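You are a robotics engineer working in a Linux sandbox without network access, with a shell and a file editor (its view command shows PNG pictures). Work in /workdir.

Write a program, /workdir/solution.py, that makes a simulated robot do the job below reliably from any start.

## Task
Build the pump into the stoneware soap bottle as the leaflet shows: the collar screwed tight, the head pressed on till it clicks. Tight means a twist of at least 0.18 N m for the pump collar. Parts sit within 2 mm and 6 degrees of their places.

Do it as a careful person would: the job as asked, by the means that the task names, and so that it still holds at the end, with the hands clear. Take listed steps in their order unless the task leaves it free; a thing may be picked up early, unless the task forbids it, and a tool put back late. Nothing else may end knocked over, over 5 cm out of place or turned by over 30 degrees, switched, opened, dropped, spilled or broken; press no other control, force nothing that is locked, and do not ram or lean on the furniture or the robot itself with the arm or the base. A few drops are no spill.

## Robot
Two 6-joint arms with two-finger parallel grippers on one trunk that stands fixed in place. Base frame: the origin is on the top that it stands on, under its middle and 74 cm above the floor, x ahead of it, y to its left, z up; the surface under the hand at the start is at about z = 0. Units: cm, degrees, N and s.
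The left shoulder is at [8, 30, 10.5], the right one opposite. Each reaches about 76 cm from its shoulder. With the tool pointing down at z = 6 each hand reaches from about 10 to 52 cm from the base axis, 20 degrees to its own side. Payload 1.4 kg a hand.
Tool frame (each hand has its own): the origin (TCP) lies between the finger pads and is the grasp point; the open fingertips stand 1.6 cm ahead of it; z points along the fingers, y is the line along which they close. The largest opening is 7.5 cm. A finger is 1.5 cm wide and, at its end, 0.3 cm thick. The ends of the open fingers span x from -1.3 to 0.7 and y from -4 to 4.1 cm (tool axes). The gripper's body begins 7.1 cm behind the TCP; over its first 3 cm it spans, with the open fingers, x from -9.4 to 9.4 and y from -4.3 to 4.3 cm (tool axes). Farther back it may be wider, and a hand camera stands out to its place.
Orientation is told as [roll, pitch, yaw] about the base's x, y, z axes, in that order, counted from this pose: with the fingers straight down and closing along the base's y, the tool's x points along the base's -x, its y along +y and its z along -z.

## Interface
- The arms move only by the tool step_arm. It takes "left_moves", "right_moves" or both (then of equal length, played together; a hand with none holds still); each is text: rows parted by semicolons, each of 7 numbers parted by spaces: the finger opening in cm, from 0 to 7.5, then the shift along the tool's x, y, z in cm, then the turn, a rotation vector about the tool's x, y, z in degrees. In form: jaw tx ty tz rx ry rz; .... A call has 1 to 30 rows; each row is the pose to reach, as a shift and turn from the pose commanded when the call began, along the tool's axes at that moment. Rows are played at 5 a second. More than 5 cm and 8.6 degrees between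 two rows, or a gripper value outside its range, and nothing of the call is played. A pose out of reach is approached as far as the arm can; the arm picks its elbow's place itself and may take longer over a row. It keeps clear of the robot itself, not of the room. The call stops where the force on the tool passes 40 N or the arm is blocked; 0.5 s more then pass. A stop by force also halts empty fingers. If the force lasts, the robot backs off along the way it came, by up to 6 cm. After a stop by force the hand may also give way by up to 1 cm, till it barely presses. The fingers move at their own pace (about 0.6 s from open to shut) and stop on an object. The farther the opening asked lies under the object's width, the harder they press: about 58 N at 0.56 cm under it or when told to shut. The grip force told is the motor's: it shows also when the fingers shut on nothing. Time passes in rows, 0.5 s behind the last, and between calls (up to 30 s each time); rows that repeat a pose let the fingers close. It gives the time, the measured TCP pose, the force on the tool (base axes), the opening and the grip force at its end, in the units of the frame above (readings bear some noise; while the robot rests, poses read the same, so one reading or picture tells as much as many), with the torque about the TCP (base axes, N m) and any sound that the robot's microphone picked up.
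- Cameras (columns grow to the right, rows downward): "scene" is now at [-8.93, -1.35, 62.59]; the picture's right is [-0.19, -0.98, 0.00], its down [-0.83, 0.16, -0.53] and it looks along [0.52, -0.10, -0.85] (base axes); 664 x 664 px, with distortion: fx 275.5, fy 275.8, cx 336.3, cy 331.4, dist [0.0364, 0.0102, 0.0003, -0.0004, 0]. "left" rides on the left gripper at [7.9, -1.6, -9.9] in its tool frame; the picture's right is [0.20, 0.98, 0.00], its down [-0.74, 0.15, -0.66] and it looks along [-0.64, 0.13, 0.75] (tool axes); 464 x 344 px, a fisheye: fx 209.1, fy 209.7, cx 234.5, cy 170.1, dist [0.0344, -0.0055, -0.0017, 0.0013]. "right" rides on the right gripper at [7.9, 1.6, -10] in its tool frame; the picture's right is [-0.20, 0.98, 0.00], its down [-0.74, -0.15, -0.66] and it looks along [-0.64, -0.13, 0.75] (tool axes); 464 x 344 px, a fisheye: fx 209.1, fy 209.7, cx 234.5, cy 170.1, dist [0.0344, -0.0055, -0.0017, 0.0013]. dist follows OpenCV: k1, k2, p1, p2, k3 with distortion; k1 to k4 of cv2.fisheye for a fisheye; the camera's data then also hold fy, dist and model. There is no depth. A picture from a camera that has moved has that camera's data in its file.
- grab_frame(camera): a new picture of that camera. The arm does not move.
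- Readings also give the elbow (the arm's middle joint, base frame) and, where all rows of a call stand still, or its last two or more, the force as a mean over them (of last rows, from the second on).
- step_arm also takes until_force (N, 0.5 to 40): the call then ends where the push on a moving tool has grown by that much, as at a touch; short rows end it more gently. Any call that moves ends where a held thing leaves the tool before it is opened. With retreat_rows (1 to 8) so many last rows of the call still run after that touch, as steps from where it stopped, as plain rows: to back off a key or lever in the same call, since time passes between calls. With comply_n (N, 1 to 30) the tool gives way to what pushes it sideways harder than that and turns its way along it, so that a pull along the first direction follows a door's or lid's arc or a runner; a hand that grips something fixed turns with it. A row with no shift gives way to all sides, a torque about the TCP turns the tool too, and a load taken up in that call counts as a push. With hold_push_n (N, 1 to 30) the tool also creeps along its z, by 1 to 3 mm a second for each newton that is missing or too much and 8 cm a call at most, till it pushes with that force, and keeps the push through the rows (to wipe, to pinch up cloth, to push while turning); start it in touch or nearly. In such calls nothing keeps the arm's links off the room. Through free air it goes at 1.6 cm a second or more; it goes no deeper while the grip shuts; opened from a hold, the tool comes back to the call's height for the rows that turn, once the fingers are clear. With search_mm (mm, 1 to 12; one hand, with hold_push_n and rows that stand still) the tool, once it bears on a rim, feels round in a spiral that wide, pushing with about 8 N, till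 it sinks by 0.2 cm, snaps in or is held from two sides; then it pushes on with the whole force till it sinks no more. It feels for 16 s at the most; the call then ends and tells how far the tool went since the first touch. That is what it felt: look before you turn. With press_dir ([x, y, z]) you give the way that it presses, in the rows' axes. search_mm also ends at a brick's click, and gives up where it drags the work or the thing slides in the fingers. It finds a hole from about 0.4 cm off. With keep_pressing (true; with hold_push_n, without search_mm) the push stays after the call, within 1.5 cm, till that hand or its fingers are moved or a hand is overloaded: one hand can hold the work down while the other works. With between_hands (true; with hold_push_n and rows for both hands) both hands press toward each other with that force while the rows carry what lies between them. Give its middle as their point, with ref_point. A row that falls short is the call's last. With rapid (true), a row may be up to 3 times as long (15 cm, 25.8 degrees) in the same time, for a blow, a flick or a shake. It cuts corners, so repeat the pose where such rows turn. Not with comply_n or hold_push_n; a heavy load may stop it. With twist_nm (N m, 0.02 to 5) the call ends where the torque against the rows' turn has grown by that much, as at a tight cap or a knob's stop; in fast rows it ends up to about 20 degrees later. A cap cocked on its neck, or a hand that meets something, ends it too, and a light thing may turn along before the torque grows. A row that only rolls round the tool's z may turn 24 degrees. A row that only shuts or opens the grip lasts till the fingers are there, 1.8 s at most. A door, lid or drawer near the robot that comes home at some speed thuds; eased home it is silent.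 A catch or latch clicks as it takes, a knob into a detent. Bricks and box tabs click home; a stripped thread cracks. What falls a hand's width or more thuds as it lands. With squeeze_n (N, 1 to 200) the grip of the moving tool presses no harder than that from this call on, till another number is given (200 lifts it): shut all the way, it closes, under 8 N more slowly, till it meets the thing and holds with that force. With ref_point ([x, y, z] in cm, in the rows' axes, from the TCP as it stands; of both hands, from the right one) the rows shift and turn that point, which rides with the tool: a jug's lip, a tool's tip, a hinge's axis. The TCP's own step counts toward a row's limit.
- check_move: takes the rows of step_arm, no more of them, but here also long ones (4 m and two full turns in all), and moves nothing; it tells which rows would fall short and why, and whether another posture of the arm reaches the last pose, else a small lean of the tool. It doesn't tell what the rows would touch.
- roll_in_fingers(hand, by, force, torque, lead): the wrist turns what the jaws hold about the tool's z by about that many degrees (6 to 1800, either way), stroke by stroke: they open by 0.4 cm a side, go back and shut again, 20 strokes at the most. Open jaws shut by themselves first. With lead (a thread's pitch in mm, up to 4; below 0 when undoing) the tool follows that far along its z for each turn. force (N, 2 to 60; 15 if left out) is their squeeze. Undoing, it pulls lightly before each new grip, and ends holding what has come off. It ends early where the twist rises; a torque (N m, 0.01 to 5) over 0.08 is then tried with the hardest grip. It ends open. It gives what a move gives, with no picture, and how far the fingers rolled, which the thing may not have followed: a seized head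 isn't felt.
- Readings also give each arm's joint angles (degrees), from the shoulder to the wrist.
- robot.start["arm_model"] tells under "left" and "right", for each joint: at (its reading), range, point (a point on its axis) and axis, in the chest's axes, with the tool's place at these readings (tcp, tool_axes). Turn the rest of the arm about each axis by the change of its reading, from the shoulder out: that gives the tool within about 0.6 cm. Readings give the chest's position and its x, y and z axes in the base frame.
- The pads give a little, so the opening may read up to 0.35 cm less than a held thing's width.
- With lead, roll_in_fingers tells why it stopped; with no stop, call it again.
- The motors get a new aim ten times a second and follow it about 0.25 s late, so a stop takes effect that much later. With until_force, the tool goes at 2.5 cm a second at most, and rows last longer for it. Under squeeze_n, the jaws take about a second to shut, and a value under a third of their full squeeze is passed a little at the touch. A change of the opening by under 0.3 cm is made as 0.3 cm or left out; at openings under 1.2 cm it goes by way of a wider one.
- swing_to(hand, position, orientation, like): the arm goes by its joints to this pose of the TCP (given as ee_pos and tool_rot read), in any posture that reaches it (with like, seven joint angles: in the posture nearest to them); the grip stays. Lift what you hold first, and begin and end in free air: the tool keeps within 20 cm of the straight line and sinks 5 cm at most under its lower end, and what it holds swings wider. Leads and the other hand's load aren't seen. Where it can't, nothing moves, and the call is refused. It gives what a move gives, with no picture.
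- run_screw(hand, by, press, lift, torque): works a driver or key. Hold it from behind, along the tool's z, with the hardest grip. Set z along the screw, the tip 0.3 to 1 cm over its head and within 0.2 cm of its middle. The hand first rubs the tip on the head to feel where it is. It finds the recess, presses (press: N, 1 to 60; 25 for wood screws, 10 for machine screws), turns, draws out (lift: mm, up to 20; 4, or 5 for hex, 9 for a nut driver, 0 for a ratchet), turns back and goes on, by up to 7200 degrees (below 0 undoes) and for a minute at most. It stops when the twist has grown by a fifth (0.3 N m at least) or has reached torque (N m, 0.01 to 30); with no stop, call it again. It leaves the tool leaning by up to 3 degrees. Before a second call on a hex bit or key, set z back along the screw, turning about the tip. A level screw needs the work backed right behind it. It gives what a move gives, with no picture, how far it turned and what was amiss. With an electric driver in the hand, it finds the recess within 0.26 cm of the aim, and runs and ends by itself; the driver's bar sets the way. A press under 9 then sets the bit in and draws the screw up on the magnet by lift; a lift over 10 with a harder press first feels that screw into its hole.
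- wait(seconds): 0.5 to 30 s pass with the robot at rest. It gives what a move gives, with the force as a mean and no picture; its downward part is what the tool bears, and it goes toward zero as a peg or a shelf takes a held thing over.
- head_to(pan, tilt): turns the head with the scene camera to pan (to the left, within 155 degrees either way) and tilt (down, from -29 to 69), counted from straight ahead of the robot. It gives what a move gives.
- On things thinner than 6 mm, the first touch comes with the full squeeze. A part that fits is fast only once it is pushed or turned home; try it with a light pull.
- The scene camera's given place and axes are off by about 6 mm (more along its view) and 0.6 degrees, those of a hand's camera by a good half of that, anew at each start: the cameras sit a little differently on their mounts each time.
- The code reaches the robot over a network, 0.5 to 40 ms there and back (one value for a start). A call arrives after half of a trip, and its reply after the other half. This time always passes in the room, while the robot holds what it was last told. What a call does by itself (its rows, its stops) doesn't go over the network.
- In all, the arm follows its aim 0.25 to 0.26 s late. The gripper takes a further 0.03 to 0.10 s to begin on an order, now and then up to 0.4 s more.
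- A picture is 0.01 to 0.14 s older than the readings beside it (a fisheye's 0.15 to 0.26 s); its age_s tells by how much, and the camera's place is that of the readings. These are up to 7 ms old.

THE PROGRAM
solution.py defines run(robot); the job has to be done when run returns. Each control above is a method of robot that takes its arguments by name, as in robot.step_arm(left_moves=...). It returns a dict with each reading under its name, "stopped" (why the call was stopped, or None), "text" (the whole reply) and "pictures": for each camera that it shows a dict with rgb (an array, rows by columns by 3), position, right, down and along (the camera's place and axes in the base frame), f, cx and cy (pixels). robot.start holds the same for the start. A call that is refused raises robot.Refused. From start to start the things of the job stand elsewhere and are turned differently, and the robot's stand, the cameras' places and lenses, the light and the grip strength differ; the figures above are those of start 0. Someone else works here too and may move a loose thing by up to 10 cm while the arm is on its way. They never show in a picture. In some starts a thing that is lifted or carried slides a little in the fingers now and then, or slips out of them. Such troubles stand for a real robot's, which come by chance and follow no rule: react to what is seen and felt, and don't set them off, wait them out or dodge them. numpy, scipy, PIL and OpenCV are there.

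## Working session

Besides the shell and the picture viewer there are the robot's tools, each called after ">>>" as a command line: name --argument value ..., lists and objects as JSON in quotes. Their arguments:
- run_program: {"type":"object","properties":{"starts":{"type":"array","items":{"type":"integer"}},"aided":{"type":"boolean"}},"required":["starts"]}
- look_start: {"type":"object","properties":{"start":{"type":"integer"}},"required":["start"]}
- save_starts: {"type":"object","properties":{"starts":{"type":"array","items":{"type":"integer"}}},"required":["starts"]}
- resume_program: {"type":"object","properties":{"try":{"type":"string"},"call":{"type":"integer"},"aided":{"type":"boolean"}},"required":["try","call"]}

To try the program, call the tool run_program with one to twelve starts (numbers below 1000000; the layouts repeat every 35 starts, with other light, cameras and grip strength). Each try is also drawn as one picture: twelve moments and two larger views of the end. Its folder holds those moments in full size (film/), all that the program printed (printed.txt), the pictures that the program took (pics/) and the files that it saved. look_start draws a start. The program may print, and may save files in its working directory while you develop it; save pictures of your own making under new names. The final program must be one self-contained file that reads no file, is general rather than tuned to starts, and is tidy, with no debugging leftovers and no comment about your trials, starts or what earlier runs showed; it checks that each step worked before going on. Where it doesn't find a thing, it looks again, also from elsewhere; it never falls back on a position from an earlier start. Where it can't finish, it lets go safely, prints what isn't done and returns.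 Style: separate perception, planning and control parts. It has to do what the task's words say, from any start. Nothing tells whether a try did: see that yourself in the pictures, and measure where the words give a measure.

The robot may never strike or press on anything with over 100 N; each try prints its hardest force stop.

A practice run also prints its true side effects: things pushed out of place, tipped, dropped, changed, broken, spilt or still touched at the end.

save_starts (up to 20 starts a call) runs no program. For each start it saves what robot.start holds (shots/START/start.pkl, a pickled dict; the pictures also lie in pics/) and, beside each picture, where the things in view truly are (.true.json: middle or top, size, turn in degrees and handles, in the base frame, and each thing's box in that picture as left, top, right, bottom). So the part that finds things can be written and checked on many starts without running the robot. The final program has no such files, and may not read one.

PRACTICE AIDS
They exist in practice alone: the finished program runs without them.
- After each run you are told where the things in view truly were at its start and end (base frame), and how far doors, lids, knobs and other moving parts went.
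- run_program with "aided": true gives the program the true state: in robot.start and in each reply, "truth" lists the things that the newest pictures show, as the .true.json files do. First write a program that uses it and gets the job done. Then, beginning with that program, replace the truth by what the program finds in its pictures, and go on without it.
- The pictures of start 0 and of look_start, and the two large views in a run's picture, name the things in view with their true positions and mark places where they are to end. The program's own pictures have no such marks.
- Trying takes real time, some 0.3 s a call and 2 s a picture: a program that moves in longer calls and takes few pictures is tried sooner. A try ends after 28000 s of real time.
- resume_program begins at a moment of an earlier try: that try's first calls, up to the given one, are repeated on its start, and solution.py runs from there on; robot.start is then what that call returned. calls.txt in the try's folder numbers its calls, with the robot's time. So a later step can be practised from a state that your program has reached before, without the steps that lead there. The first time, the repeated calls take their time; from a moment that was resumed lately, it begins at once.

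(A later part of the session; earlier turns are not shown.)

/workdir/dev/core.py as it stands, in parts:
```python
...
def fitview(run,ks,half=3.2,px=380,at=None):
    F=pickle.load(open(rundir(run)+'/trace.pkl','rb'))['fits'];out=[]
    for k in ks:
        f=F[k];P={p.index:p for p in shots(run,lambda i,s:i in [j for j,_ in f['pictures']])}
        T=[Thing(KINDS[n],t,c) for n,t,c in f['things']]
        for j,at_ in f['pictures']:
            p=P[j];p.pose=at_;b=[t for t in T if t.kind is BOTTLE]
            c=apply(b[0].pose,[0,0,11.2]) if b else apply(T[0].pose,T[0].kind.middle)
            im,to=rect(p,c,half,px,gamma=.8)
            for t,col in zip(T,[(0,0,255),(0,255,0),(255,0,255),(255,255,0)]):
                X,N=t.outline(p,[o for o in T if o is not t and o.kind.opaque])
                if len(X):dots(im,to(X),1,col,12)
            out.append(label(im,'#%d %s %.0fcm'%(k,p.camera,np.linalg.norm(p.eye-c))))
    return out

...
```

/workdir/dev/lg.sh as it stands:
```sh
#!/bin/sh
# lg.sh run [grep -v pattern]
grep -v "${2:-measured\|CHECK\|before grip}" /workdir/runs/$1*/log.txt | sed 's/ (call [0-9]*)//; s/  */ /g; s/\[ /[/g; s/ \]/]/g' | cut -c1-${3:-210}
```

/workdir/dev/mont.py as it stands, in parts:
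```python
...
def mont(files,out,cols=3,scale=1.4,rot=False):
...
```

View /workdir/runs/020_start8/film.png

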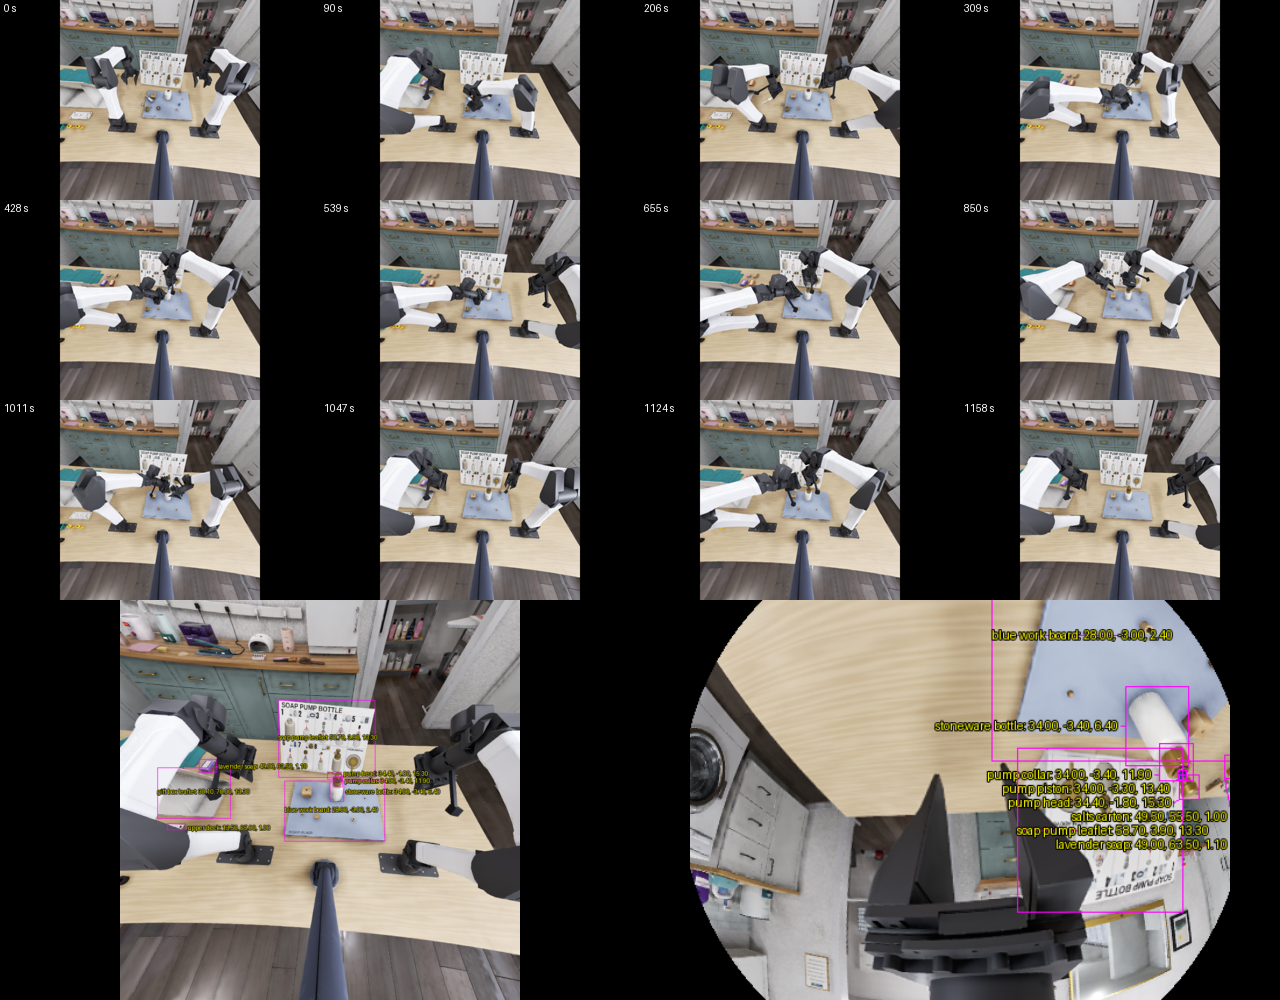

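```bash
cd /workdir && grep "tighten turn\|TIGHTEN" runs/020_start8/log.txt | sed 's/  */ /g; s/\[ /[/g; s/ \]/]/g' | cut -c1-150 | tail -42; echo; sh dev/lg.sh 020_start20 "measured\|CHECK\|before grip\|gate\|fill\|rival\|found\|END" 170 | grep -v "stroke collar \[9.[4-9]" | sed 's/lag \[[^]]*\]//; s/bottle \[.*//'
```

```text
[579 886s] tighten turn 3.0 twist 0.038 holder -0.042 read 2.4 F [-1.3 1. 0.4] [-0.3 0.2 1.2] M [-0.13 0.02 0.03] [-0.03 -0.14 -0.04]
[580 887s] tighten turn 5.4 twist 0.084 holder -0.076 read 5.0 F [-2.1 1.7 0.7] [0.8 -0.8 -0.1] M [-0.21 -0.02 0.07] [0.08 -0.07 -0.08]
[581 888s] tighten turn 8.0 twist 0.090 holder -0.049 read 7.4 F [-1.3 0.6 -0.1] [0.2 -0.1 -0.3] M [0.09 0.09 0.08] [-0.14 -0.17 -0.05]
[582 890s] tighten turn 10.4 twist 0.082 holder -0.029 read 9.9 F [-1.5 1. -0.2] [-0.2 1. 0.2] M [0.02 0.06 0.07] [-0.11 -0.16 -0.03]
[583 892s] tighten turn 12.9 twist 0.035 holder -0.057 read 12.4 F [-1.9 0.2 0.3] [0.4 0. -0.2] M [0.06 0.08 0.02] [-0.16 -0.17 -0.06]
[584 894s] tighten turn 15.4 twist 0.126 holder -0.028 read 14.7 F [-2.1 -0.6 0.8] [0.4 -0.3 1.] M [-0.06 0.03 0.11] [-0.04 -0.15 -0.03]
[586 897s] tighten turn 16.0 twist 0.080 holder -0.028 read 15.7 F [-1.4 1.3 1.2] [-0.6 -1.2 0.4] M [-0.11 0.05 0.07] [-0.04 -0.06 -0.02]
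[587 900s] tighten turn 18.7 twist 0.038 holder -0.055 read 18.5 F [-1. 0.4 0.2] [-0.4 -0.7 -0.1] M [0.1 0.05 0.03] [-0.18 -0.13 -0.05]
[588 902s] tighten turn 21.5 twist 0.097 holder -0.012 read 21.2 F [-0.9 1.9 -0.4] [0.8 0.6 0.1] M [0.14 0.07 0.09] [-0.16 -0.11 -0.02]
[589 906s] tighten turn 24.2 twist 0.086 holder -0.008 read 24.2 F [-2. 1.7 0.1] [0.5 -1. -0.9] M [0. 0.03 0.07] [-0.16 -0.13 -0.01]
[590 910s] tighten turn 27.2 twist 0.081 holder -0.037 read 27.1 F [-1.4 0.9 -0.1] [-0.7 -0.6 -0.2] M [-0.03 0.07 0.07] [-0.14 -0.12 -0.03]
[591 914s] tighten turn 30.1 twist 0.095 holder -0.051 read 29.8 F [-1.8 1.5 -0.1] [-1.4 0.8 -0.1] M [0.13 0.07 0.08] [-0.19 -0.12 -0.04]
[603 930s] tighten turn 3.0 twist 0.062 holder -0.001 read 2.8 F [-1.8 0.4 0.8] [-0.2 0.1 0.7] M [-0.18 -0.02 0.05] [0.06 -0.09 0.]
[604 931s] tighten turn 5.8 twist 0.064 holder -0.029 read 5.4 F [-2. 0.2 0.1] [0.8 1.9 0.] M [0.05 0.06 0.05] [-0.04 -0.1 -0.04]
[605 932s] tighten turn 8.4 twist 0.092 holder -0.049 read 8.1 F [-1.7 0.2 -0.2] [1.1 0.9 0.6] M [-0.17 -0.02 0.08] [0.11 -0.07 -0.06]
[606 934s] tighten turn 11.1 twist 0.079 holder 0.003 read 10.7 F [-1.3 0.4 0.1] [0.1 0.8 0.4] M [0.06 0.06 0.07] [-0.11 -0.17 0.]
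[607 936s] tighten turn 13.7 twist 0.107 holder -0.031 read 13.4 F [-1. 0.5 -0.2] [-0.1 0. 0.3] M [0.01 0.01 0.1] [-0.08 -0.12 -0.03]
[608 938s] tighten turn 16.4 twist 0.102 holder -0.040 read 15.9 F [-2.9 1.1 -0.8] [0. 0.1 0.6] M [-0.01 0.03 0.08] [-0.05 -0.15 -0.04]
[609 941s] tighten turn 18.9 twist 0.090 holder -0.035 read 18.4 F [-2.7 0. 0.] [-0.4 -0.6 0.8] M [-0.05 0.01 0.07] [0.01 -0.12 -0.03]
[610 944s] tighten turn 21.4 twist 0.090 holder -0.058 read 20.8 F [-1.4 -0.3 0.7] [0.1 0.4 0.9] M [-0.02 0.03 0.08] [-0.09 -0.12 -0.06]
[611 947s] tighten turn 23.8 twist 0.107 holder -0.009 read 23.4 F [-2.2 0.5 -0.6] [-0.1 1.1 0.] M [0.04 0.01 0.09] [-0.11 -0.18 -0.01]
[612 951s] tighten turn 26.4 twist 0.063 holder -0.069 read 25.9 F [-1.7 0.3 0.3] [0.3 -0.9 -0.3] M [0.03 0.06 0.05] [-0.08 -0.12 -0.07]
[613 955s] tighten turn 28.9 twist 0.082 holder -0.067 read 28.7 F [-1.7 -0.3 1.1] [-0.7 -0.3 -0.2] M [-0.05 0.05 0.07] [-0.01 -0.15 -0.06]
[614 960s] tighten turn 31.7 twist 0.071 holder -0.016 read 31.1 F [-1.3 0.4 -0.7] [0.3 0.7 0.2] M [-0.03 0.06 0.06] [-0.01 -0.13 -0.02]
[626 976s] tighten turn 3.0 twist 0.067 holder -0.019 read 2.5 F [-1.5 1.5 0.7] [1. 0.9 -0.2] M [0.05 0.01 0.06] [-0.02 -0.13 -0.03]
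[627 977s] tighten turn 5.5 twist 0.091 holder -0.032 read 4.8 F [-0.8 1.8 -0.6] [0.7 0.8 0.4] M [-0.2 -0.02 0.09] [0.12 -0.09 -0.04]
[628 978s] tighten turn 7.8 twist 0.144 holder -0.091 read 7.1 F [-0.5 -0.3 -1.] [-0.4 1. 0.9] M [0.05 0.06 0.14] [-0.09 -0.14 -0.09]
[630 981s] tighten turn 8.2 twist 0.141 holder -0.113 read 8.0 F [-1.7 0.2 0.4] [0.8 -0.1 1.3] M [-0.23 0.04 0.13] [0.05 -0.16 -0.12]
[631 982s] tighten turn 9.0 twist 0.132 holder -0.080 read 8.6 F [-0.5 0.6 -0.5] [-0.2 0.7 1.1] M [0.03 0.06 0.13] [-0.13 -0.12 -0.08]
[632 984s] tighten turn 9.6 twist 0.137 holder -0.071 read 9.3 F [-1.3 1. 0.6] [0.9 0.2 0.4] M [-0.2 0. 0.13] [-0.04 -0.08 -0.08]
[633 986s] tighten turn 10.3 twist 0.147 holder -0.109 read 10.0 F [-1.3 0.7 0.1] [0.1 0. 0.7] M [-0.03 0.04 0.14] [-0.08 -0.15 -0.11]
[635 988s] tighten turn 11.1 twist 0.203 holder -0.090 read 10.6 F [-2. 0.6 0.3] [0.5 1.8 1.2] M [0.11 0.03 0.19] [-0.07 -0.09 -0.1]
[637 991s] tighten turn 11.8 twist 0.224 holder -0.175 read 11.4 F [-0.8 0.7 0.] [0.4 0.4 0.4] M [0.11 0.07 0.22] [-0.11 -0.16 -0.18]
[639 994s] tighten turn 12.6 twist 0.265 holder -0.184 read 12.3 F [-1. 0.8 0.6] [1.8 0. 1.] M [-0.07 0.01 0.26] [-0.02 -0.09 -0.2]
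[641 997s] tighten turn 13.5 twist 0.253 holder -0.197 read 13.3 F [-2.3 1.3 0.1] [0.5 -0.6 0.5] M [-0.08 0.04 0.24] [-0.03 -0.1 -0.2]
[642 999s] tighten turn 14.3 twist 0.257 holder -0.156 read 14.0 F [-1.5 1.3 -0.1] [0.6 -0.3 0.5] M [-0.1 0.02 0.25] [0.03 -0.11 -0.16]
[643 1002s] tighten turn 15.0 twist 0.286 holder -0.243 read 14.6 F [-0.9 0.9 0.3] [1. -0.6 0.6] M [-0.05 0.08 0.28] [-0.08 -0.12 -0.25]
[645 1005s] tighten turn 15.8 twist 0.307 holder -0.231 read 15.5 F [-1.2 1.2 -0.8] [-0.2 0.1 0.7] M [-0.11 -0.01 0.3] [0.06 -0.14 -0.23]
[647 1008s] tighten turn 16.7 twist 0.306 holder -0.310 read 16.2 F [-1.1 0.7 0.5] [0.1 -0.4 0.4] M [0.01 0.08 0.3] [-0.03 -0.14 -0.31]
[648 1011s] tighten turn 17.2 twist 0.382 holder -0.278 read 16.6 F [-1.8 0.3 0.] [0. 0.9 -0.9] M [0.1 0.12 0.37] [-0.04 -0.14 -0.28]
[650 1014s] tighten turn 17.9 twist 0.412 holder -0.369 read 17.5 F [-1.8 0.3 0.3] [-0.1 2.1 -1.4] M [0.08 0.1 0.4] [-0.06 -0.15 -0.37]
[652 1018s] tighten turn 18.8 twist 0.476 holder -0.384 read 18.1 F [-2.1 -1. -0.3] [-0.6 1.3 0.3] M [0.07 0.12 0.46] [-0.07 -0.22 -0.38]

[41 76s] WAY gasket cost 0.2 left 0 lean 15 open 4.22 cpu 21
[55 96s] gripped gasket pad off [0.09 -0.04 0.] gap 2.84 q [-42. 8. 25. 56. -14. 78.] 
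[76 128s] SEAT gasket [0.15 -0.05 0.47] TRUE gasket origin [0.2 -0.1 10.46] tilt 0 yaw -28.0 
[85 148s] WAY barrel cost 0.1 left 0 lean 83 open 4.2 cpu 31
[93 165s] gripped barrel pad off [0.01 0.04 -0.11] gap 2.81 q [-47. 6. 30. 56. 1. 52.] 
[125 202s] SEAT barrel [0.01 -0.01 0.45] TRUE barrel origin [0. 0.1 1.] tilt 0 yaw 14.0 
[129 211s] inside barrel pic 66 TRUE barrel origin [0. 0.1 1.] tilt 0 yaw 14.0 
[134 218s] WAY ball cost 0.3 left 0 lean 23 open 2.5 cpu 43
[147 244s] gripped ball pad off [0.07 -0. 0.08] gap 1.1 q [-63. 26. 1. 53. 19. -61.] 
[173 286s] inside ball pic 86 TRUE ball origin [0. 0.1 7.6] tilt 40 yaw -164.0 
[181 303s] WAY spring cost 0.3 left 0 lean 23 open 2.75 cpu 55
[192 325s] gripped spring pad off [-0.02 -0.03 0.05] gap 1.42 q [-63. 33. -10. 67. -23. 89.] 
[221 365s] dipped spring [-0.45]  TRUE spring origin [0.1 -0.1 11.3] tilt 1 yaw 103.0 
[227 378s] inside spring pic 112 TRUE spring origin [0. 0. 8.3] tilt 0 yaw 104.0 
[232 390s] WAY piston cost 0.3 left 0 lean 23 open 2.2800000000000002 cpu 70
[240 404s] gripped piston pad off [-0.1 -0.02 0.04] gap 0.91 q [-54. 18. 10. 52. 19. -60.] 
[273 443s] dipped piston [-0.69]  TRUE piston origin [0.1 -0.1 11.01] tilt 2 yaw 76.0 
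[278 449s] SEAT piston [0.03 -0.2 0.88] TRUE piston origin [0.1 -0.1 10.51] tilt 0 yaw 76.0 
[289 470s] WAY collar cost 0.3 left 0 lean 30 open 5.06 cpu 82
[298 491s] gripped collar pad off [0. 0.07 -0.21] gap 3.66 q [-65. 46. -23. 42. -18. 29.] 
[336 541s] dipped collar [-0.67]  TRUE collar origin [0.1 -0.1 11.14] tilt 2 yaw 76.0 
[341 546s] SEAT collar [0.03 0.02 0.35] TRUE collar origin [0. 0. 10.14] tilt 0 yaw 73.0 
[349 563s] stroke collar [10.13]  TRUE collar origin [0. 0. 10.14] tilt 0 yaw 73.0 
[358 581s] stroke collar [10.03]  TRUE collar origin [0. 0. 10.04] tilt 0 yaw -32.0 
[435 724s] stroke collar [9.33]  TRUE collar origin [0. 0. 9.34] tilt 0 yaw -152.0 
[446 741s] stroke collar [9.26]  TRUE collar origin [0. 0. 9.34] tilt 0 yaw 140.0 
[447 744s] TIGHTENING Strokes(cost=np.float64(2.1861309934482764), hand='left', lean=np.int64(80), spin=np.int64(315), angle=30) [41.18 6.31 7.37] [-0.35 0.61 -0.71]
[466 780s] stroke collar [9.28]  TRUE collar origin [0.1 0.1 9.34] tilt 0 yaw 139.0 
[474 793s] tighten turn 3.0 twist 0.070 holder -0.002 read 2.7 F [-2.6 0.8 -0.1] [-1.8 -0.5 -0.1] M [-0.08 -0.03 0.05] [0.12 0.07 0.01]
[475 794s] tighten turn 5.7 twist 0.102 holder -0.023 read 5.5 F [-1.1 -0.3 -0.4] [-0.8 0.4 -0.7] M [-0.02 0.01 0.09] [-0.05 -0.03 -0.02]
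[476 796s] tighten turn 8.5 twist 0.058 holder -0.028 read 8.2 F [-3.1 0.7 0.] [-0.8 -0.8 0.7] M [0.06 0.05 0.03] [-0.08 -0.05 -0.02]
[477 797s] tighten turn 11.2 twist 0.072 holder -0.033 read 10.9 F [0. -0.6 0.1] [-0.7 0.2 -0.5] M [0.02 0.02 0.07] [-0.04 0. -0.03]
[478 800s] tighten turn 13.9 twist 0.081 holder -0.050 read 13.6 F [-1.8 -0.5 -0.1] [-0.8 -1.2 -0.5] M [0.03 -0.03 0.06] [-0.03 0.01 -0.04]
[479 802s] tighten turn 16.6 twist 0.088 holder -0.059 read 15.9 F [-1.7 -0.1 -0.4] [-0.5 -1.4 0.4] M [0.01 -0.01 0.07] [-0.01 -0.05 -0.05]
[480 805s] tighten turn 18.9 twist 0.083 holder -0.041 read 18.4 F [-2. -0.9 -0.8] [-0.8 -1.2 0.7] M [-0.07 -0.05 0.06] [0.07 -0.01 -0.03]
[481 808s] tighten turn 21.4 twist 0.135 holder -0.024 read 20.8 F [-2.3 0. -0.7] [-1.2 0.5 -0.3] M [-0.03 -0.05 0.11] [-0.02 -0.02 -0.02]
[483 812s] tighten turn 21.9 twist 0.052 holder -0.027 read 21.5 F [-1.2 0.4 -0.7] [-2.5 -1.1 -0.3] M [-0.14 -0.01 0.04] [0.06 -0.01 -0.01]
[484 816s] tighten turn 24.5 twist 0.098 holder -0.050 read 24.4 F [-1.6 0.5 -0.3] [-3.1 -1.2 -0.3] M [-0.04 -0.04 0.08] [0.01 0.03 -0.03]
[485 820s] tighten turn 27.4 twist 0.108 holder -0.038 read 27.3 F [-0.7 -0.5 0.] [-2.5 -1.2 -0.2] M [-0.06 -0.04 0.1] [0.02 -0.04 -0.02]
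[486 825s] tighten turn 30.3 twist 0.080 holder -0.081 read 30.1 F [-0.9 -1.4 -1.5] [-3. -1.5 -0.2] M [-0.16 -0.03 0.07] [0.05 -0.07 -0.06]
[494 834s] stroke collar [9.17]  TRUE collar origin [0. 0. 9.34] tilt 1 yaw 108.0 
[499 842s] tighten turn 3.0 twist 0.077 holder -0.018 read 3.0 F [-2.9 0.7 -1.2] [0.8 -0.4 -0.7] M [0.04 0.05 0.06] [-0.11 0.01 -0.02]
[500 843s] tighten turn 6.0 twist 0.045 holder -0.034 read 5.8 F [-2.2 0.2 0.6] [0.7 0.6 0.3] M [-0.08 0.03 0.03] [0.01 0.02 -0.04]
[501 845s] tighten turn 8.8 twist 0.097 holder -0.067 read 8.4 F [-2.3 0.2 -0.5] [-0.6 -0.9 -0.1] M [-0.06 0.04 0.08] [0.07 -0.02 -0.06]
[502 846s] tighten turn 11.4 twist 0.102 holder -0.030 read 10.9 F [-1.6 0.1 -0.3] [-0.5 0.5 0.3] M [-0.14 0.04 0.09] [0.03 -0.08 -0.03]
[503 849s] tighten turn 13.9 twist 0.094 holder -0.073 read 13.4 F [-2.4 -2.2 0.3] [-0.2 -0.6 0.] M [-0.13 0.01 0.07] [0.04 -0.07 -0.07]
[504 851s] tighten turn 16.4 twist 0.029 holder -0.043 read 15.9 F [-1.3 0.6 -0.1] [-0.3 -0.4 -0.7] M [-0.21 0.02 0.02] [0.02 -0.04 -0.04]
[505 854s] tighten turn 18.9 twist 0.067 holder -0.031 read 18.6 F [-1.8 -1.1 -0.2] [-0.3 0.2 -0.5] M [-0.05 0.07 0.05] [0.02 -0.07 -0.03]
[506 857s] tighten turn 21.6 twist 0.052 holder -0.017 read 21.2 F [-1.3 -0.8 0.1] [0. 0.7 0.4] M [0. 0.03 0.04] [-0.08 -0.09 -0.02]
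[507 861s] tighten turn 24.2 twist 0.101 holder -0.038 read 23.6 F [-2.5 0.5 0.5] [0.3 0.2 0.] M [0.01 0.06 0.08] [-0.05 -0.08 -0.04]
[508 864s] tighten turn 26.6 twist 0.063 holder -0.045 read 26.3 F [-1.5 -0.5 -0.5] [-0.4 -0.6 0.] M [-0.14 0.05 0.05] [0.01 -0.07 -0.04]
[509 869s] tighten turn 29.3 twist 0.048 holder -0.047 read 28.9 F [-2.1 -1.6 -1.] [0.2 0.4 0.3] M [-0.2 0.05 0.03] [-0.02 -0.07 -0.05]
[510 874s] tighten turn 31.9 twist 0.065 holder -0.049 read 31.4 F [-1.9 -0.9 0.1] [-0.3 0.7 0.3] M [-0.22 0.03 0.05] [0.04 -0.08 -0.05]
[518 884s] stroke collar [9.15]  TRUE collar origin [0.1 -0.1 9.34] tilt 1 yaw 75.0 
[521 889s] tighten turn 3.0 twist 0.069 holder -0.061 read 2.5 F [-3.2 1.2 1.2] [0.6 -1. -0.2] M [-0.03 0.06 0.05] [0.03 0.06 -0.06]
[522 890s] tighten turn 5.5 twist 0.121 holder -0.019 read 5.0 F [-2.1 1.4 -0.8] [0.1 0.2 -0.3] M [-0.06 -0.02 0.11] [0.02 -0.02 -0.02]
[524 893s] tighten turn 6.0 twist 0.093 holder -0.106 read 5.9 F [-1.3 2. -0.9] [-0.3 -1. 0.4] M [-0.02 0.04 0.09] [-0.01 0. -0.1]
[525 894s] tighten turn 8.9 twist 0.106 holder -0.083 read 8.6 F [-1.3 1.4 -0.4] [0. -0.6 0.1] M [-0.18 -0.1 0.1] [0.08 0.05 -0.08]
[526 896s] tighten turn 11.6 twist 0.170 holder -0.107 read 11.4 F [-1.2 0.3 -0.5] [0.6 0. -0.4] M [-0.08 0. 0.16] [0. -0.03 -0.11]
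[528 898s] tighten turn 12.5 twist 0.140 holder -0.033 read 12.2 F [-1. -0.5 -1.3] [1.1 0.2 1.2] M [-0.1 -0.01 0.13] [-0.03 -0.02 -0.04]
[529 901s] tighten turn 13.2 twist 0.130 holder -0.097 read 12.8 F [-1.1 -0.2 -1.] [0.1 0.6 0.4] M [-0.09 0. 0.12] [-0.02 -0.07 -0.1]
[530 903s] tighten turn 13.8 twist 0.186 holder -0.077 read 13.4 F [-0.5 -0.5 -0.5] [0.1 0.6 -0.5] M [-0.01 0.03 0.18] [-0.1 -0.11 -0.08]
[532 906s] tighten turn 14.6 twist 0.150 holder -0.104 read 14.2 F [-1.3 0.3 -0.7] [-0.4 -0.4 -0.2] M [-0.19 -0.03 0.14] [0.03 -0.08 -0.1]
[533 909s] tighten turn 15.2 twist 0.142 holder -0.102 read 15.0 F [-1.4 0.7 -0.7] [-0.2 -0.3 0.6] M [-0.07 0.01 0.13] [0.01 -0.03 -0.1]
[534 912s] tighten turn 16.0 twist 0.150 holder -0.088 read 15.7 F [-1.2 0. 0.3] [0.7 -0.5 0.5] M [-0.07 0.03 0.14] [-0.08 -0.12 -0.09]
[535 914s] tighten turn 16.7 twist 0.182 holder -0.156 read 16.3 F [0.3 -1.6 -1.5] [-0.2 -1. 0.4] M [-0.22 -0.01 0.18] [0.09 -0.04 -0.15]
[536 917s] tighten turn 17.3 twist 0.155 holder -0.139 read 17.0 F [-0.2 -1.4 0.2] [-0.1 0.3 0.] M [-0.11 0.1 0.15] [-0.05 -0.14 -0.14]
[537 919s] tighten turn 18.0 twist 0.179 holder -0.127 read 17.5 F [-0.8 -0.8 -0.3] [0.3 0.2 0.1] M [-0.15 -0.02 0.17] [-0.02 -0.12 -0.13]
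[538 922s] tighten turn 18.5 twist 0.196 holder -0.144 read 18.2 F [-1.4 -1.5 -0.4] [-0.7 0.1 0.1] M [-0.08 0.07 0.18] [-0.09 -0.15 -0.14]
[540 926s] tighten turn 19.3 twist 0.186 holder -0.079 read 18.9 F [-1.8 -0.3 0.2] [0. 0.2 -0.5] M [-0.21 -0.01 0.17] [0.07 -0.03 -0.08]
[541 929s] tighten turn 19.9 twist 0.203 holder -0.158 read 19.5 F [-1.4 -0.6 -0.1] [-0.7 -0.8 1.2] M [-0.15 0.04 0.19] [-0.01 -0.14 -0.15]
[543 933s] tighten turn 20.7 twist 0.187 holder -0.146 read 20.2 F [-0.8 0.1 -0.2] [-1.3 0.3 0.1] M [0.03 0.11 0.18] [-0.06 -0.11 -0.14]
[544 936s] tighten turn 21.2 twist 0.188 holder -0.233 read 20.8 F [-1.8 -1. -1.] [-0.4 -0.1 -0.4] M [-0.15 0.05 0.17] [0. -0.09 -0.23]
[545 940s] tighten turn 21.8 twist 0.215 holder -0.203 read 21.3 F [-0.3 -1.2 0.3] [-0.4 -0.1 0.6] M [-0.11 0.09 0.21] [-0.02 -0.12 -0.2]
[547 944s] tighten turn 22.4 twist 0.224 holder -0.178 read 22.1 F [-0.2 -1.1 1.] [-1. -0.4 0.1] M [-0.03 0.08 0.22] [-0.1 -0.16 -0.17]
[549 948s] tighten turn 23.2 twist 0.200 holder -0.212 read 23.1 F [-1. -1. 0.2] [-1.3 -0.8 0.1] M [-0.24 0.07 0.19] [0.07 -0.05 -0.2]
[550 952s] tighten turn 24.1 twist 0.280 holder -0.201 read 23.7 F [-2.1 -1.7 -0.6] [-1.5 -0.2 -0.1] M [-0.26 0.03 0.26] [0.06 -0.06 -0.19]
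[552 957s] tighten turn 25.0 twist 0.214 holder -0.196 read 24.9 F [-1.6 -0.5 -0.2] [-1.2 0.5 0.1] M [0.06 0.12 0.2] [-0.03 -0.12 -0.19]
[553 961s] tighten turn 25.9 twist 0.248 holder -0.258 read 25.8 F [-0.7 -1.4 -0.5] [-2.1 -1. -0.4] M [-0.18 0.08 0.24] [0.05 -0.13 -0.24]
[554 965s] tighten turn 26.8 twist 0.246 holder -0.237 read 26.7 F [-0.4 -1.6 -1.3] [-1. -0.2 -0.9] M [-0.21 0.07 0.24] [-0.04 -0.14 -0.23]
[555 969s] tighten turn 27.7 twist 0.262 holder -0.206 read 27.5 F [-1. -2.7 -1.2] [-1.3 0.6 0.] M [-0.01 0.09 0.25] [-0.1 -0.09 -0.2]
[556 974s] tighten turn 28.5 twist 0.248 holder -0.260 read 28.5 F [-0.7 -1.4 -0.4] [-1.5 0. -0.6] M [-0.21 0.11 0.24] [0.02 -0.14 -0.25]
[557 978s] tighten turn 29.5 twist 0.282 holder -0.248 read 29.2 F [-1.2 -1.1 -0.6] [-1. -0.3 0.4] M [-0.16 0.14 0.27] [-0.08 -0.19 -0.24]
[559 984s] tighten turn 30.4 twist 0.319 holder -0.258 read 30.1 F [-0.7 -2.5 0.6] [-1.2 -0.1 0.] M [-0.27 0.12 0.31] [-0.01 -0.17 -0.25]
[568 995s] stroke collar [9.14]  TRUE collar origin [0.1 -0.1 9.23] tilt 2 yaw 45.0 
[575 1006s] tighten turn 3.0 twist 0.241 holder -0.243 read 1.8 F [0.3 -0.8 -1.5] [-0.4 -0.2 0.7] M [-0.2 -0.07 0.24] [0.06 -0.06 -0.24]
[577 1008s] tighten turn 3.0 twist 0.301 holder -0.327 read 2.5 F [-0.1 -0.1 2.2] [-2.1 -0.8 0.4] M [0.09 0.21 0.3] [-0.09 -0.08 -0.31]
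[579 1010s] tighten turn 3.7 twist 0.276 holder -0.272 read 3.4 F [-1.4 0.4 -0.6] [-0.8 -1.4 0.8] M [-0.22 -0.08 0.27] [0.1 0.09 -0.26]
[580 1011s] tighten turn 4.4 twist 0.278 holder -0.283 read 4.1 F [-2.5 1.6 0.6] [-1.3 -0.9 -0.5] M [0.1 0.1 0.27] [-0.06 -0.04 -0.27]
[581 1012s] tighten turn 5.1 twist 0.288 holder -0.285 read 4.8 F [-2.3 1.3 1.3] [-0.8 0. 0.2] M [0.09 0.21 0.28] [-0.08 -0.1 -0.28]
[582 1014s] tighten turn 5.8 twist 0.282 holder -0.260 read 5.5 F [-2. 0.2 -0.1] [-1.4 -0.1 1.] M [0. 0.05 0.27] [-0.05 -0.07 -0.25]
[583 1015s] tighten turn 6.5 twist 0.314 holder -0.268 read 6.2 F [-2.4 0.8 0.2] [-1.4 0.3 0.3] M [0.01 0.07 0.3] [-0.06 -0.09 -0.26]
[585 1018s] tighten turn 7.4 twist 0.318 holder -0.301 read 7.1 F [-2.3 -0.6 0.1] [-1.5 -0.1 0.2] M [-0.09 0.05 0.3] [0. -0.08 -0.29]
[587 1020s] tighten turn 8.2 twist 0.324 holder -0.296 read 7.9 F [-1.8 -0.3 0.1] [-0.2 -0.9 -0.4] M [-0.17 -0.07 0.31] [0.08 0.01 -0.29]
[589 1023s] tighten turn 9.0 twist 0.371 holder -0.348 read 8.8 F [-1.4 -0.3 -0.5] [-1.4 0.3 -0.1] M [-0.17 -0.07 0.36] [0.06 0. -0.34]
[591 1026s] tighten turn 10.0 twist 0.395 holder -0.369 read 9.6 F [-2.3 -0.1 0.3] [-0.5 -0.9 -0.3] M [-0.01 0.03 0.38] [-0.02 -0.04 -0.36]
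[593 1028s] tighten turn 10.8 twist 0.385 holder -0.363 read 10.6 F [-1.5 -1.2 -0.7] [-0.9 0.6 -0.4] M [-0.11 0.05 0.37] [-0.03 -0.07 -0.36]
[594 1030s] tighten turn 11.6 twist 0.385 holder -0.366 read 11.3 F [-1.3 -1.5 -1.3] [-1.7 1.2 0.7] M [-0.18 0.01 0.37] [-0.02 -0.04 -0.36]
[595 1032s] tighten turn 12.3 twist 0.366 holder -0.306 read 11.9 F [-0.7 -0.3 -0.2] [-0.8 0. 0.] M [-0.14 -0.01 0.36] [0.01 -0.05 -0.3]
[596 1034s] tighten turn 12.9 twist 0.338 holder -0.320 read 12.7 F [-0.8 -0.5 -0.3] [-1.2 -0.1 -0.1] M [-0.11 -0.03 0.33] [-0.01 -0.04 -0.31]
[597 1036s] tighten turn 13.7 twist 0.306 holder -0.223 read 14.0 F [-2.1 -0.3 0.1] [1.9 0.3 0.9] M [-0.22 -0.08 0.29] [0.12 0. -0.24]
[598 1039s] tighten turn 15.0 twist 0.446 holder -0.439 read 14.3 F [-1.8 -0.8 -1.1] [0.4 -0.3 -0.1] M [-0.16 0.02 0.43] [-0.04 -0.09 -0.44]
[610 1055s] stroke collar [9.19]  TRUE collar origin [0. 0. 9.23] tilt 0 yaw 30.0 
[615 1068s] WAY head cost 0.2 left 0 lean 23 open 3.8600000000000003 cpu 117
[626 1092s] gripped head pad off [-0.05 0.05 -0.22] gap 2.5 q [-56. 42. -22. 58. -20. 54.] 
[684 1169s] dipped head [-0.59]  TRUE head origin [-0.7 1.2 13.6] tilt 2 yaw -149.0 
[686 1172s] pressed [-0.9 0.7 12.7] 13.27
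[687 1173s] pressed [-1.4 1.8 14.8] 13.15
[688 1174s] NOTE step_arm None ['heard: snap']
[694 1181s] SEAT head [0.01 0.02 1.02] TRUE head origin [-0.7 1.4 13.] tilt 2 yaw -149.0 
[700 1195s] SAYS The pump is built.
[700 1195s] real 2813 s cpu 136 s, 700 calls, 243 pictures
```

```bash
cd /workdir && sh dev/lg.sh 020_start8 "xxx" 230 | awk -F'[][ ]' '$2>=237 && $2<=376' | sed 's/bottle \[.*//; s/| fingers[^|]*//; s/gap [0-9.]*//; s/TRUE piston origin/T/; s/measured//; s/| gasket[^|]*//; s/| bottle\([^e]*\)err[^|]*/| bo\1/; s/| barrel\([^e]*\)err[^|]*/| ba\1/' | cut -c1-170
```

```text
[237 398s] gripped piston pad off [0.03 -0.08 0.07]  q [39. -12. 42. 38. 2. -2.] lag [0.51 0.12 0.08 -0.2 -0.19 -0.51]
[241 406s]  #34 pics [118] | bo 0.82/162 t0.0 | ba 0.67/88 t0.3 
[245 412s]  #35 pics [120, 121] | bo 0.83/295 t0.0 | ba 0.65/156 t0.3 | piston 0.73/116 t1.1 err [0.02 -0.08 0.01] T2
[248 414s]  #36 pics [122, 123] | bo 0.86/287 t0.0 | ba 0.64/156 t0.3 | piston 0.74/116 t0.2 err [-0.01 -0.1 -0.04]
[248 414s] gate piston off [-0.01 0.19 -0.03] turn [0.13 0.06 0.]  T [0.1 0.2 13.21] tilt 1 yaw -87.0 
[251 416s]  #37 pics [124, 125] | bo 0.84/298 t0.0 | ba 0.63/144 t0.3 | piston 0.66/118 t0.1 err [-0. -0.09 -0.05] T2
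[251 416s] gate piston off [0.03 0.14 -0.14] turn [0. -0.08 -0.]  T [0.1 0.1 12.21] tilt 2 yaw -87.0 
[257 422s]  #38 pics [126, 127] | bo 0.83/301 t0.0 | ba 0.68/146 t0.3 | piston 0.76/120 t0.7 err [0.02 -0.1 -0.06] T2
[257 422s] gate piston off [-0.04 0.28 0.06] turn [0.64 -0.29 -0.]  T [0. 0.2 12.41] tilt 2 yaw -87.0 
[263 428s]  #39 pics [128, 129] | bo 0.83/300 t0.0 | ba 0.68/146 t0.3 | piston 0.70/120 t0.3 err [0.03 -0.06 -0.11] T2
[263 428s] gate piston off [-0.13 0.1 0.] turn [0.25 -0.19 -0.]  T [-0.1 0. 12.41] tilt 2 yaw -85.0 
[266 430s]  #40 pics [130, 131] | bo 0.83/300 t0.0 | ba 0.66/147 t0.3 | piston 0.76/117 t0.5 err [0.04 -0.08 -0.12] T2
[266 430s] gate piston off [-0.1 0.09 -0.01] turn [0.27 -0.45 -0.]  T [-0.1 0. 12.41] tilt 2 yaw -85.0 
[270 433s]  #41 pics [132, 133] | bo 0.82/297 t0.0 | ba 0.67/146 t0.3 | piston 0.71/117 t0.7 err [0.05 -0.05 -0.04] T2
[270 433s] gate piston off [-0.1 0.11 -0.02] turn [0.44 -0.46 0.]  T [-0.1 0. 12.31] tilt 2 yaw -86.0 
[275 437s]  #42 pics [134, 135] | bo 0.82/301 t0.0 | ba 0.67/147 t0.3 | piston 0.74/118 t0.8 err [-0.03 -0.12 -0.04] T2
[275 437s] gate piston off [-0.16 0.14 -0.02] turn [0.56 -0.52 -0.]  T [-0.1 0.1 12.31] tilt 2 yaw -85.0 
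[282 443s]  #43 pics [136, 137] | bo 0.82/296 t0.0 | ba 0.64/146 t0.3 | piston 0.70/117 t0.8 err [0.01 -0.04 -0.04] T2
[282 443s] gate piston off [-0.12 0.1 -0.02] turn [0.56 -0.51 -0.]  T [-0.1 0. 12.31] tilt 2 yaw -86.0 
[287 447s]  #44 pics [138, 139] | bo 0.84/301 t0.0 | ba 0.64/119 t0.2 | piston 0.68/117 t0.5 err [-0. -0.1 -0.07] T3
[287 447s] dipped piston [-0.05] lag [-0.08 1.57 -0.02 -0.09 0.12 -0.02] T [-0.1 0.2 11.81] tilt 3 yaw -86.0 
[290 449s]  #45 pics [140, 141] | bo 0.82/297 t0.0 | ba 0.64/138 t0.2 | piston 0.64/118 t0.8 err [0.06 -0.11 -0.11] T3
[290 449s] gate piston off [-0.17 0.21 -0.19] turn [0.81 -0.2 0.]  T [-0.2 0.2 12.21] tilt 3 yaw -86.0 
[294 452s]  #46 pics [142, 143] | bo 0.84/296 t0.0 | ba 0.62/141 t0.3 | piston 0.67/118 t0.9 err [0.02 -0.06 -0.09] T3
[294 452s] gate piston off [-0.15 0.19 -0.17] turn [0.81 -0.22 0.]  T [-0.1 0.1 12.21] tilt 3 yaw -86.0 
[299 457s]  #47 pics [144, 145] | bo 0.81/295 t0.0 | ba 0.66/147 t0.3 | piston 0.71/116 t1.0 err [0.02 -0.12 -0.1] T3
[299 457s] gate piston off [-0.15 0.15 0.02] turn [0.98 -0.26 0.]  T [-0.1 0.1 12.41] tilt 3 yaw -86.0 
[303 460s]  #48 pics [146, 147] | bo 0.83/295 t0.0 | ba 0.65/146 t0.3 | piston 0.71/117 t1.0 err [0.04 -0.06 -0.11] T2
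[303 460s] gate piston off [-0.13 0.1 0.01] turn [0.9 -0.28 -0.]  T [-0.1 0. 12.41] tilt 2 yaw -85.0 
[307 463s]  #49 pics [148, 149] | bo 0.83/295 t0.0 | ba 0.62/146 t0.3 | piston 0.71/117 t0.9 err [0.08 -0.09 -0.03] T2
[307 463s] gate piston off [-0.11 0.08 -0.01] turn [0.77 -0.3 -0.]  T [-0.1 0. 12.31] tilt 2 yaw -85.0 
[315 472s]  #50 pics [150, 151] | bo 0.85/296 t0.0 | ba 0.65/147 t0.3 | piston 0.68/116 t0.8 err [0.03 -0.07 -0.04] T3
[315 472s] gate piston off [-0.15 0.09 -0.03] turn [0.81 0.04 -0.]  T [-0.1 0. 12.31] tilt 3 yaw -85.0 
[323 480s]  #51 pics [152, 153] | bo 0.84/295 t0.0 | ba 0.66/145 t0.3 | piston 0.65/119 t0.4 err [-0.03 -0.06 -0.12] T3
[323 480s] gate piston off [-0.01 -0.14 -0.21] turn [-0. 0.46 0.]  T [0.1 -0.2 12.21] tilt 3 yaw -85.0 
[332 490s]  #52 pics [154, 155] | bo 0.81/301 t0.0 | ba 0.64/121 t0.2 | piston 0.71/116 t0.5 err [-0.02 -0.12 -0.06] T3
[332 490s] dipped piston [-0.04] lag [-0.07 1.55 -0.17 0.01 0.12 0.03] T [0. 0.2 11.81] tilt 3 yaw -85.0 
[335 492s]  #53 pics [156, 157] | bo 0.83/296 t0.0 | ba 0.62/148 t0.3 | piston 0.75/118 t0.7 err [0.03 -0.07 -0.08] T3
[335 492s] gate piston off [-0.16 0.24 0.04] turn [0.7 0.1 0.]  T [-0.1 0.1 12.41] tilt 3 yaw -85.0 
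[342 499s]  #54 pics [158, 159] | bo 0.79/297 t0.0 | ba 0.65/147 t0.3 | piston 0.68/119 t0.5 err [0.03 -0.09 -0.11] T2
[342 499s] gate piston off [-0.07 0.13 0.01] turn [0.46 0.05 0.]  T [0. 0. 12.41] tilt 2 yaw -86.0 
[347 503s]  #55 pics [160, 161] | bo 0.78/297 t0.0 | ba 0.65/148 t0.3 | piston 0.67/120 t0.4 err [0.04 -0.1 -0.03] T2
[347 503s] gate piston off [-0.04 0.08 -0.01] turn [0.32 0.19 0.]  T [0. 0. 12.31] tilt 2 yaw -85.0 
[351 506s]  #56 pics [162, 163] | bo 0.79/296 t0.0 | ba 0.62/148 t0.3 | piston 0.62/120 t0.6 err [0.03 -0.08 -0.06] T2
[351 506s] gate piston off [-0.05 0.1 -0.04] turn [0.44 0.34 0.]  T [0. 0. 12.31] tilt 2 yaw -86.0 
[359 514s]  #57 pics [164, 165] | bo 0.83/296 t0.0 | ba 0.65/147 t0.3 | piston 0.69/118 t0.6 err [-0.01 -0.08 -0.08] T2
[359 514s] gate piston off [-0.11 0.13 -0.06] turn [0.39 0.38 0.]  T [0. 0. 12.31] tilt 2 yaw -85.0 
[365 520s]  #58 pics [166, 167] | bo 0.84/294 t0.0 | ba 0.65/147 t0.3 | piston 0.68/118 t0.5 err [0.04 -0.06 -0.09] T2
[365 520s] gate piston off [-0.06 0.1 -0.07] turn [0.38 0.4 0.]  T [0. 0. 12.31] tilt 2 yaw -86.0 
[369 522s]  #59 pics [168, 169] | bo 0.83/295 t0.0 | ba 0.62/148 t0.3 | piston 0.70/118 t0.9 err [0.08 -0.11 -0.1] T3
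[369 522s] gate piston off [-0.12 0.18 -0.09] turn [0.63 0.57 0.]  T [-0.1 0.1 12.31] tilt 3 yaw -86.0 
[374 526s]  #60 pics [170, 171] | bo 0.84/301 t0.0 | ba 0.67/133 t0.2 | piston 0.60/80 t1.5 err [0.04 -0.09 -0.09] T4
[374 526s] dipped piston [-0.68] lag [-0.07 0.74 -0.18 -0.02 0.08 -0.22] T [0.1 0.1 11.21] tilt 4 yaw -86.0 
```

```bash
cd /workdir && cat > tmp/v1.py <<'E'
import sys; sys.path.insert(0,'/workdir/dev')
from core import *
ims=fitview(sys.argv[1],[int(k) for k in sys.argv[3:]],half=float(sys.argv[2]),px=420)
cv2.imwrite('tmp/o.png',mont(ims,4) if 0 else np.vstack([np.hstack((ims+[ims[0]*0]*3)[i:i+4] if len(ims)>2 else ims) for i in range(0,len(ims),4)]))
E
cat dev/mont.py | head -8; sed -i 's/c=apply(b\[0\].pose,\[0,0,11.2\])/c=apply(b[0].pose,[0,0,float(os.environ.get("Z",11.2))])/' dev/core.py; Z=13 python3 tmp/v1.py 020_start8 2.6 43 52
```

```text
import sys,cv2,numpy as np
def mont(files,out,cols=3,scale=1.4,rot=False):
    ims=[]
    for f in files:
        im=cv2.imread(f) if isinstance(f,str) else f
        if rot: im=im[::-1,::-1]
        im=cv2.resize(im,None,fx=scale,fy=scale,interpolation=cv2.INTER_CUBIC)
        if isinstance(f,str): cv2.putText(im,f.split('/')[-1][:-4],(5,18),0,0.6,(0,255,255),2)
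```

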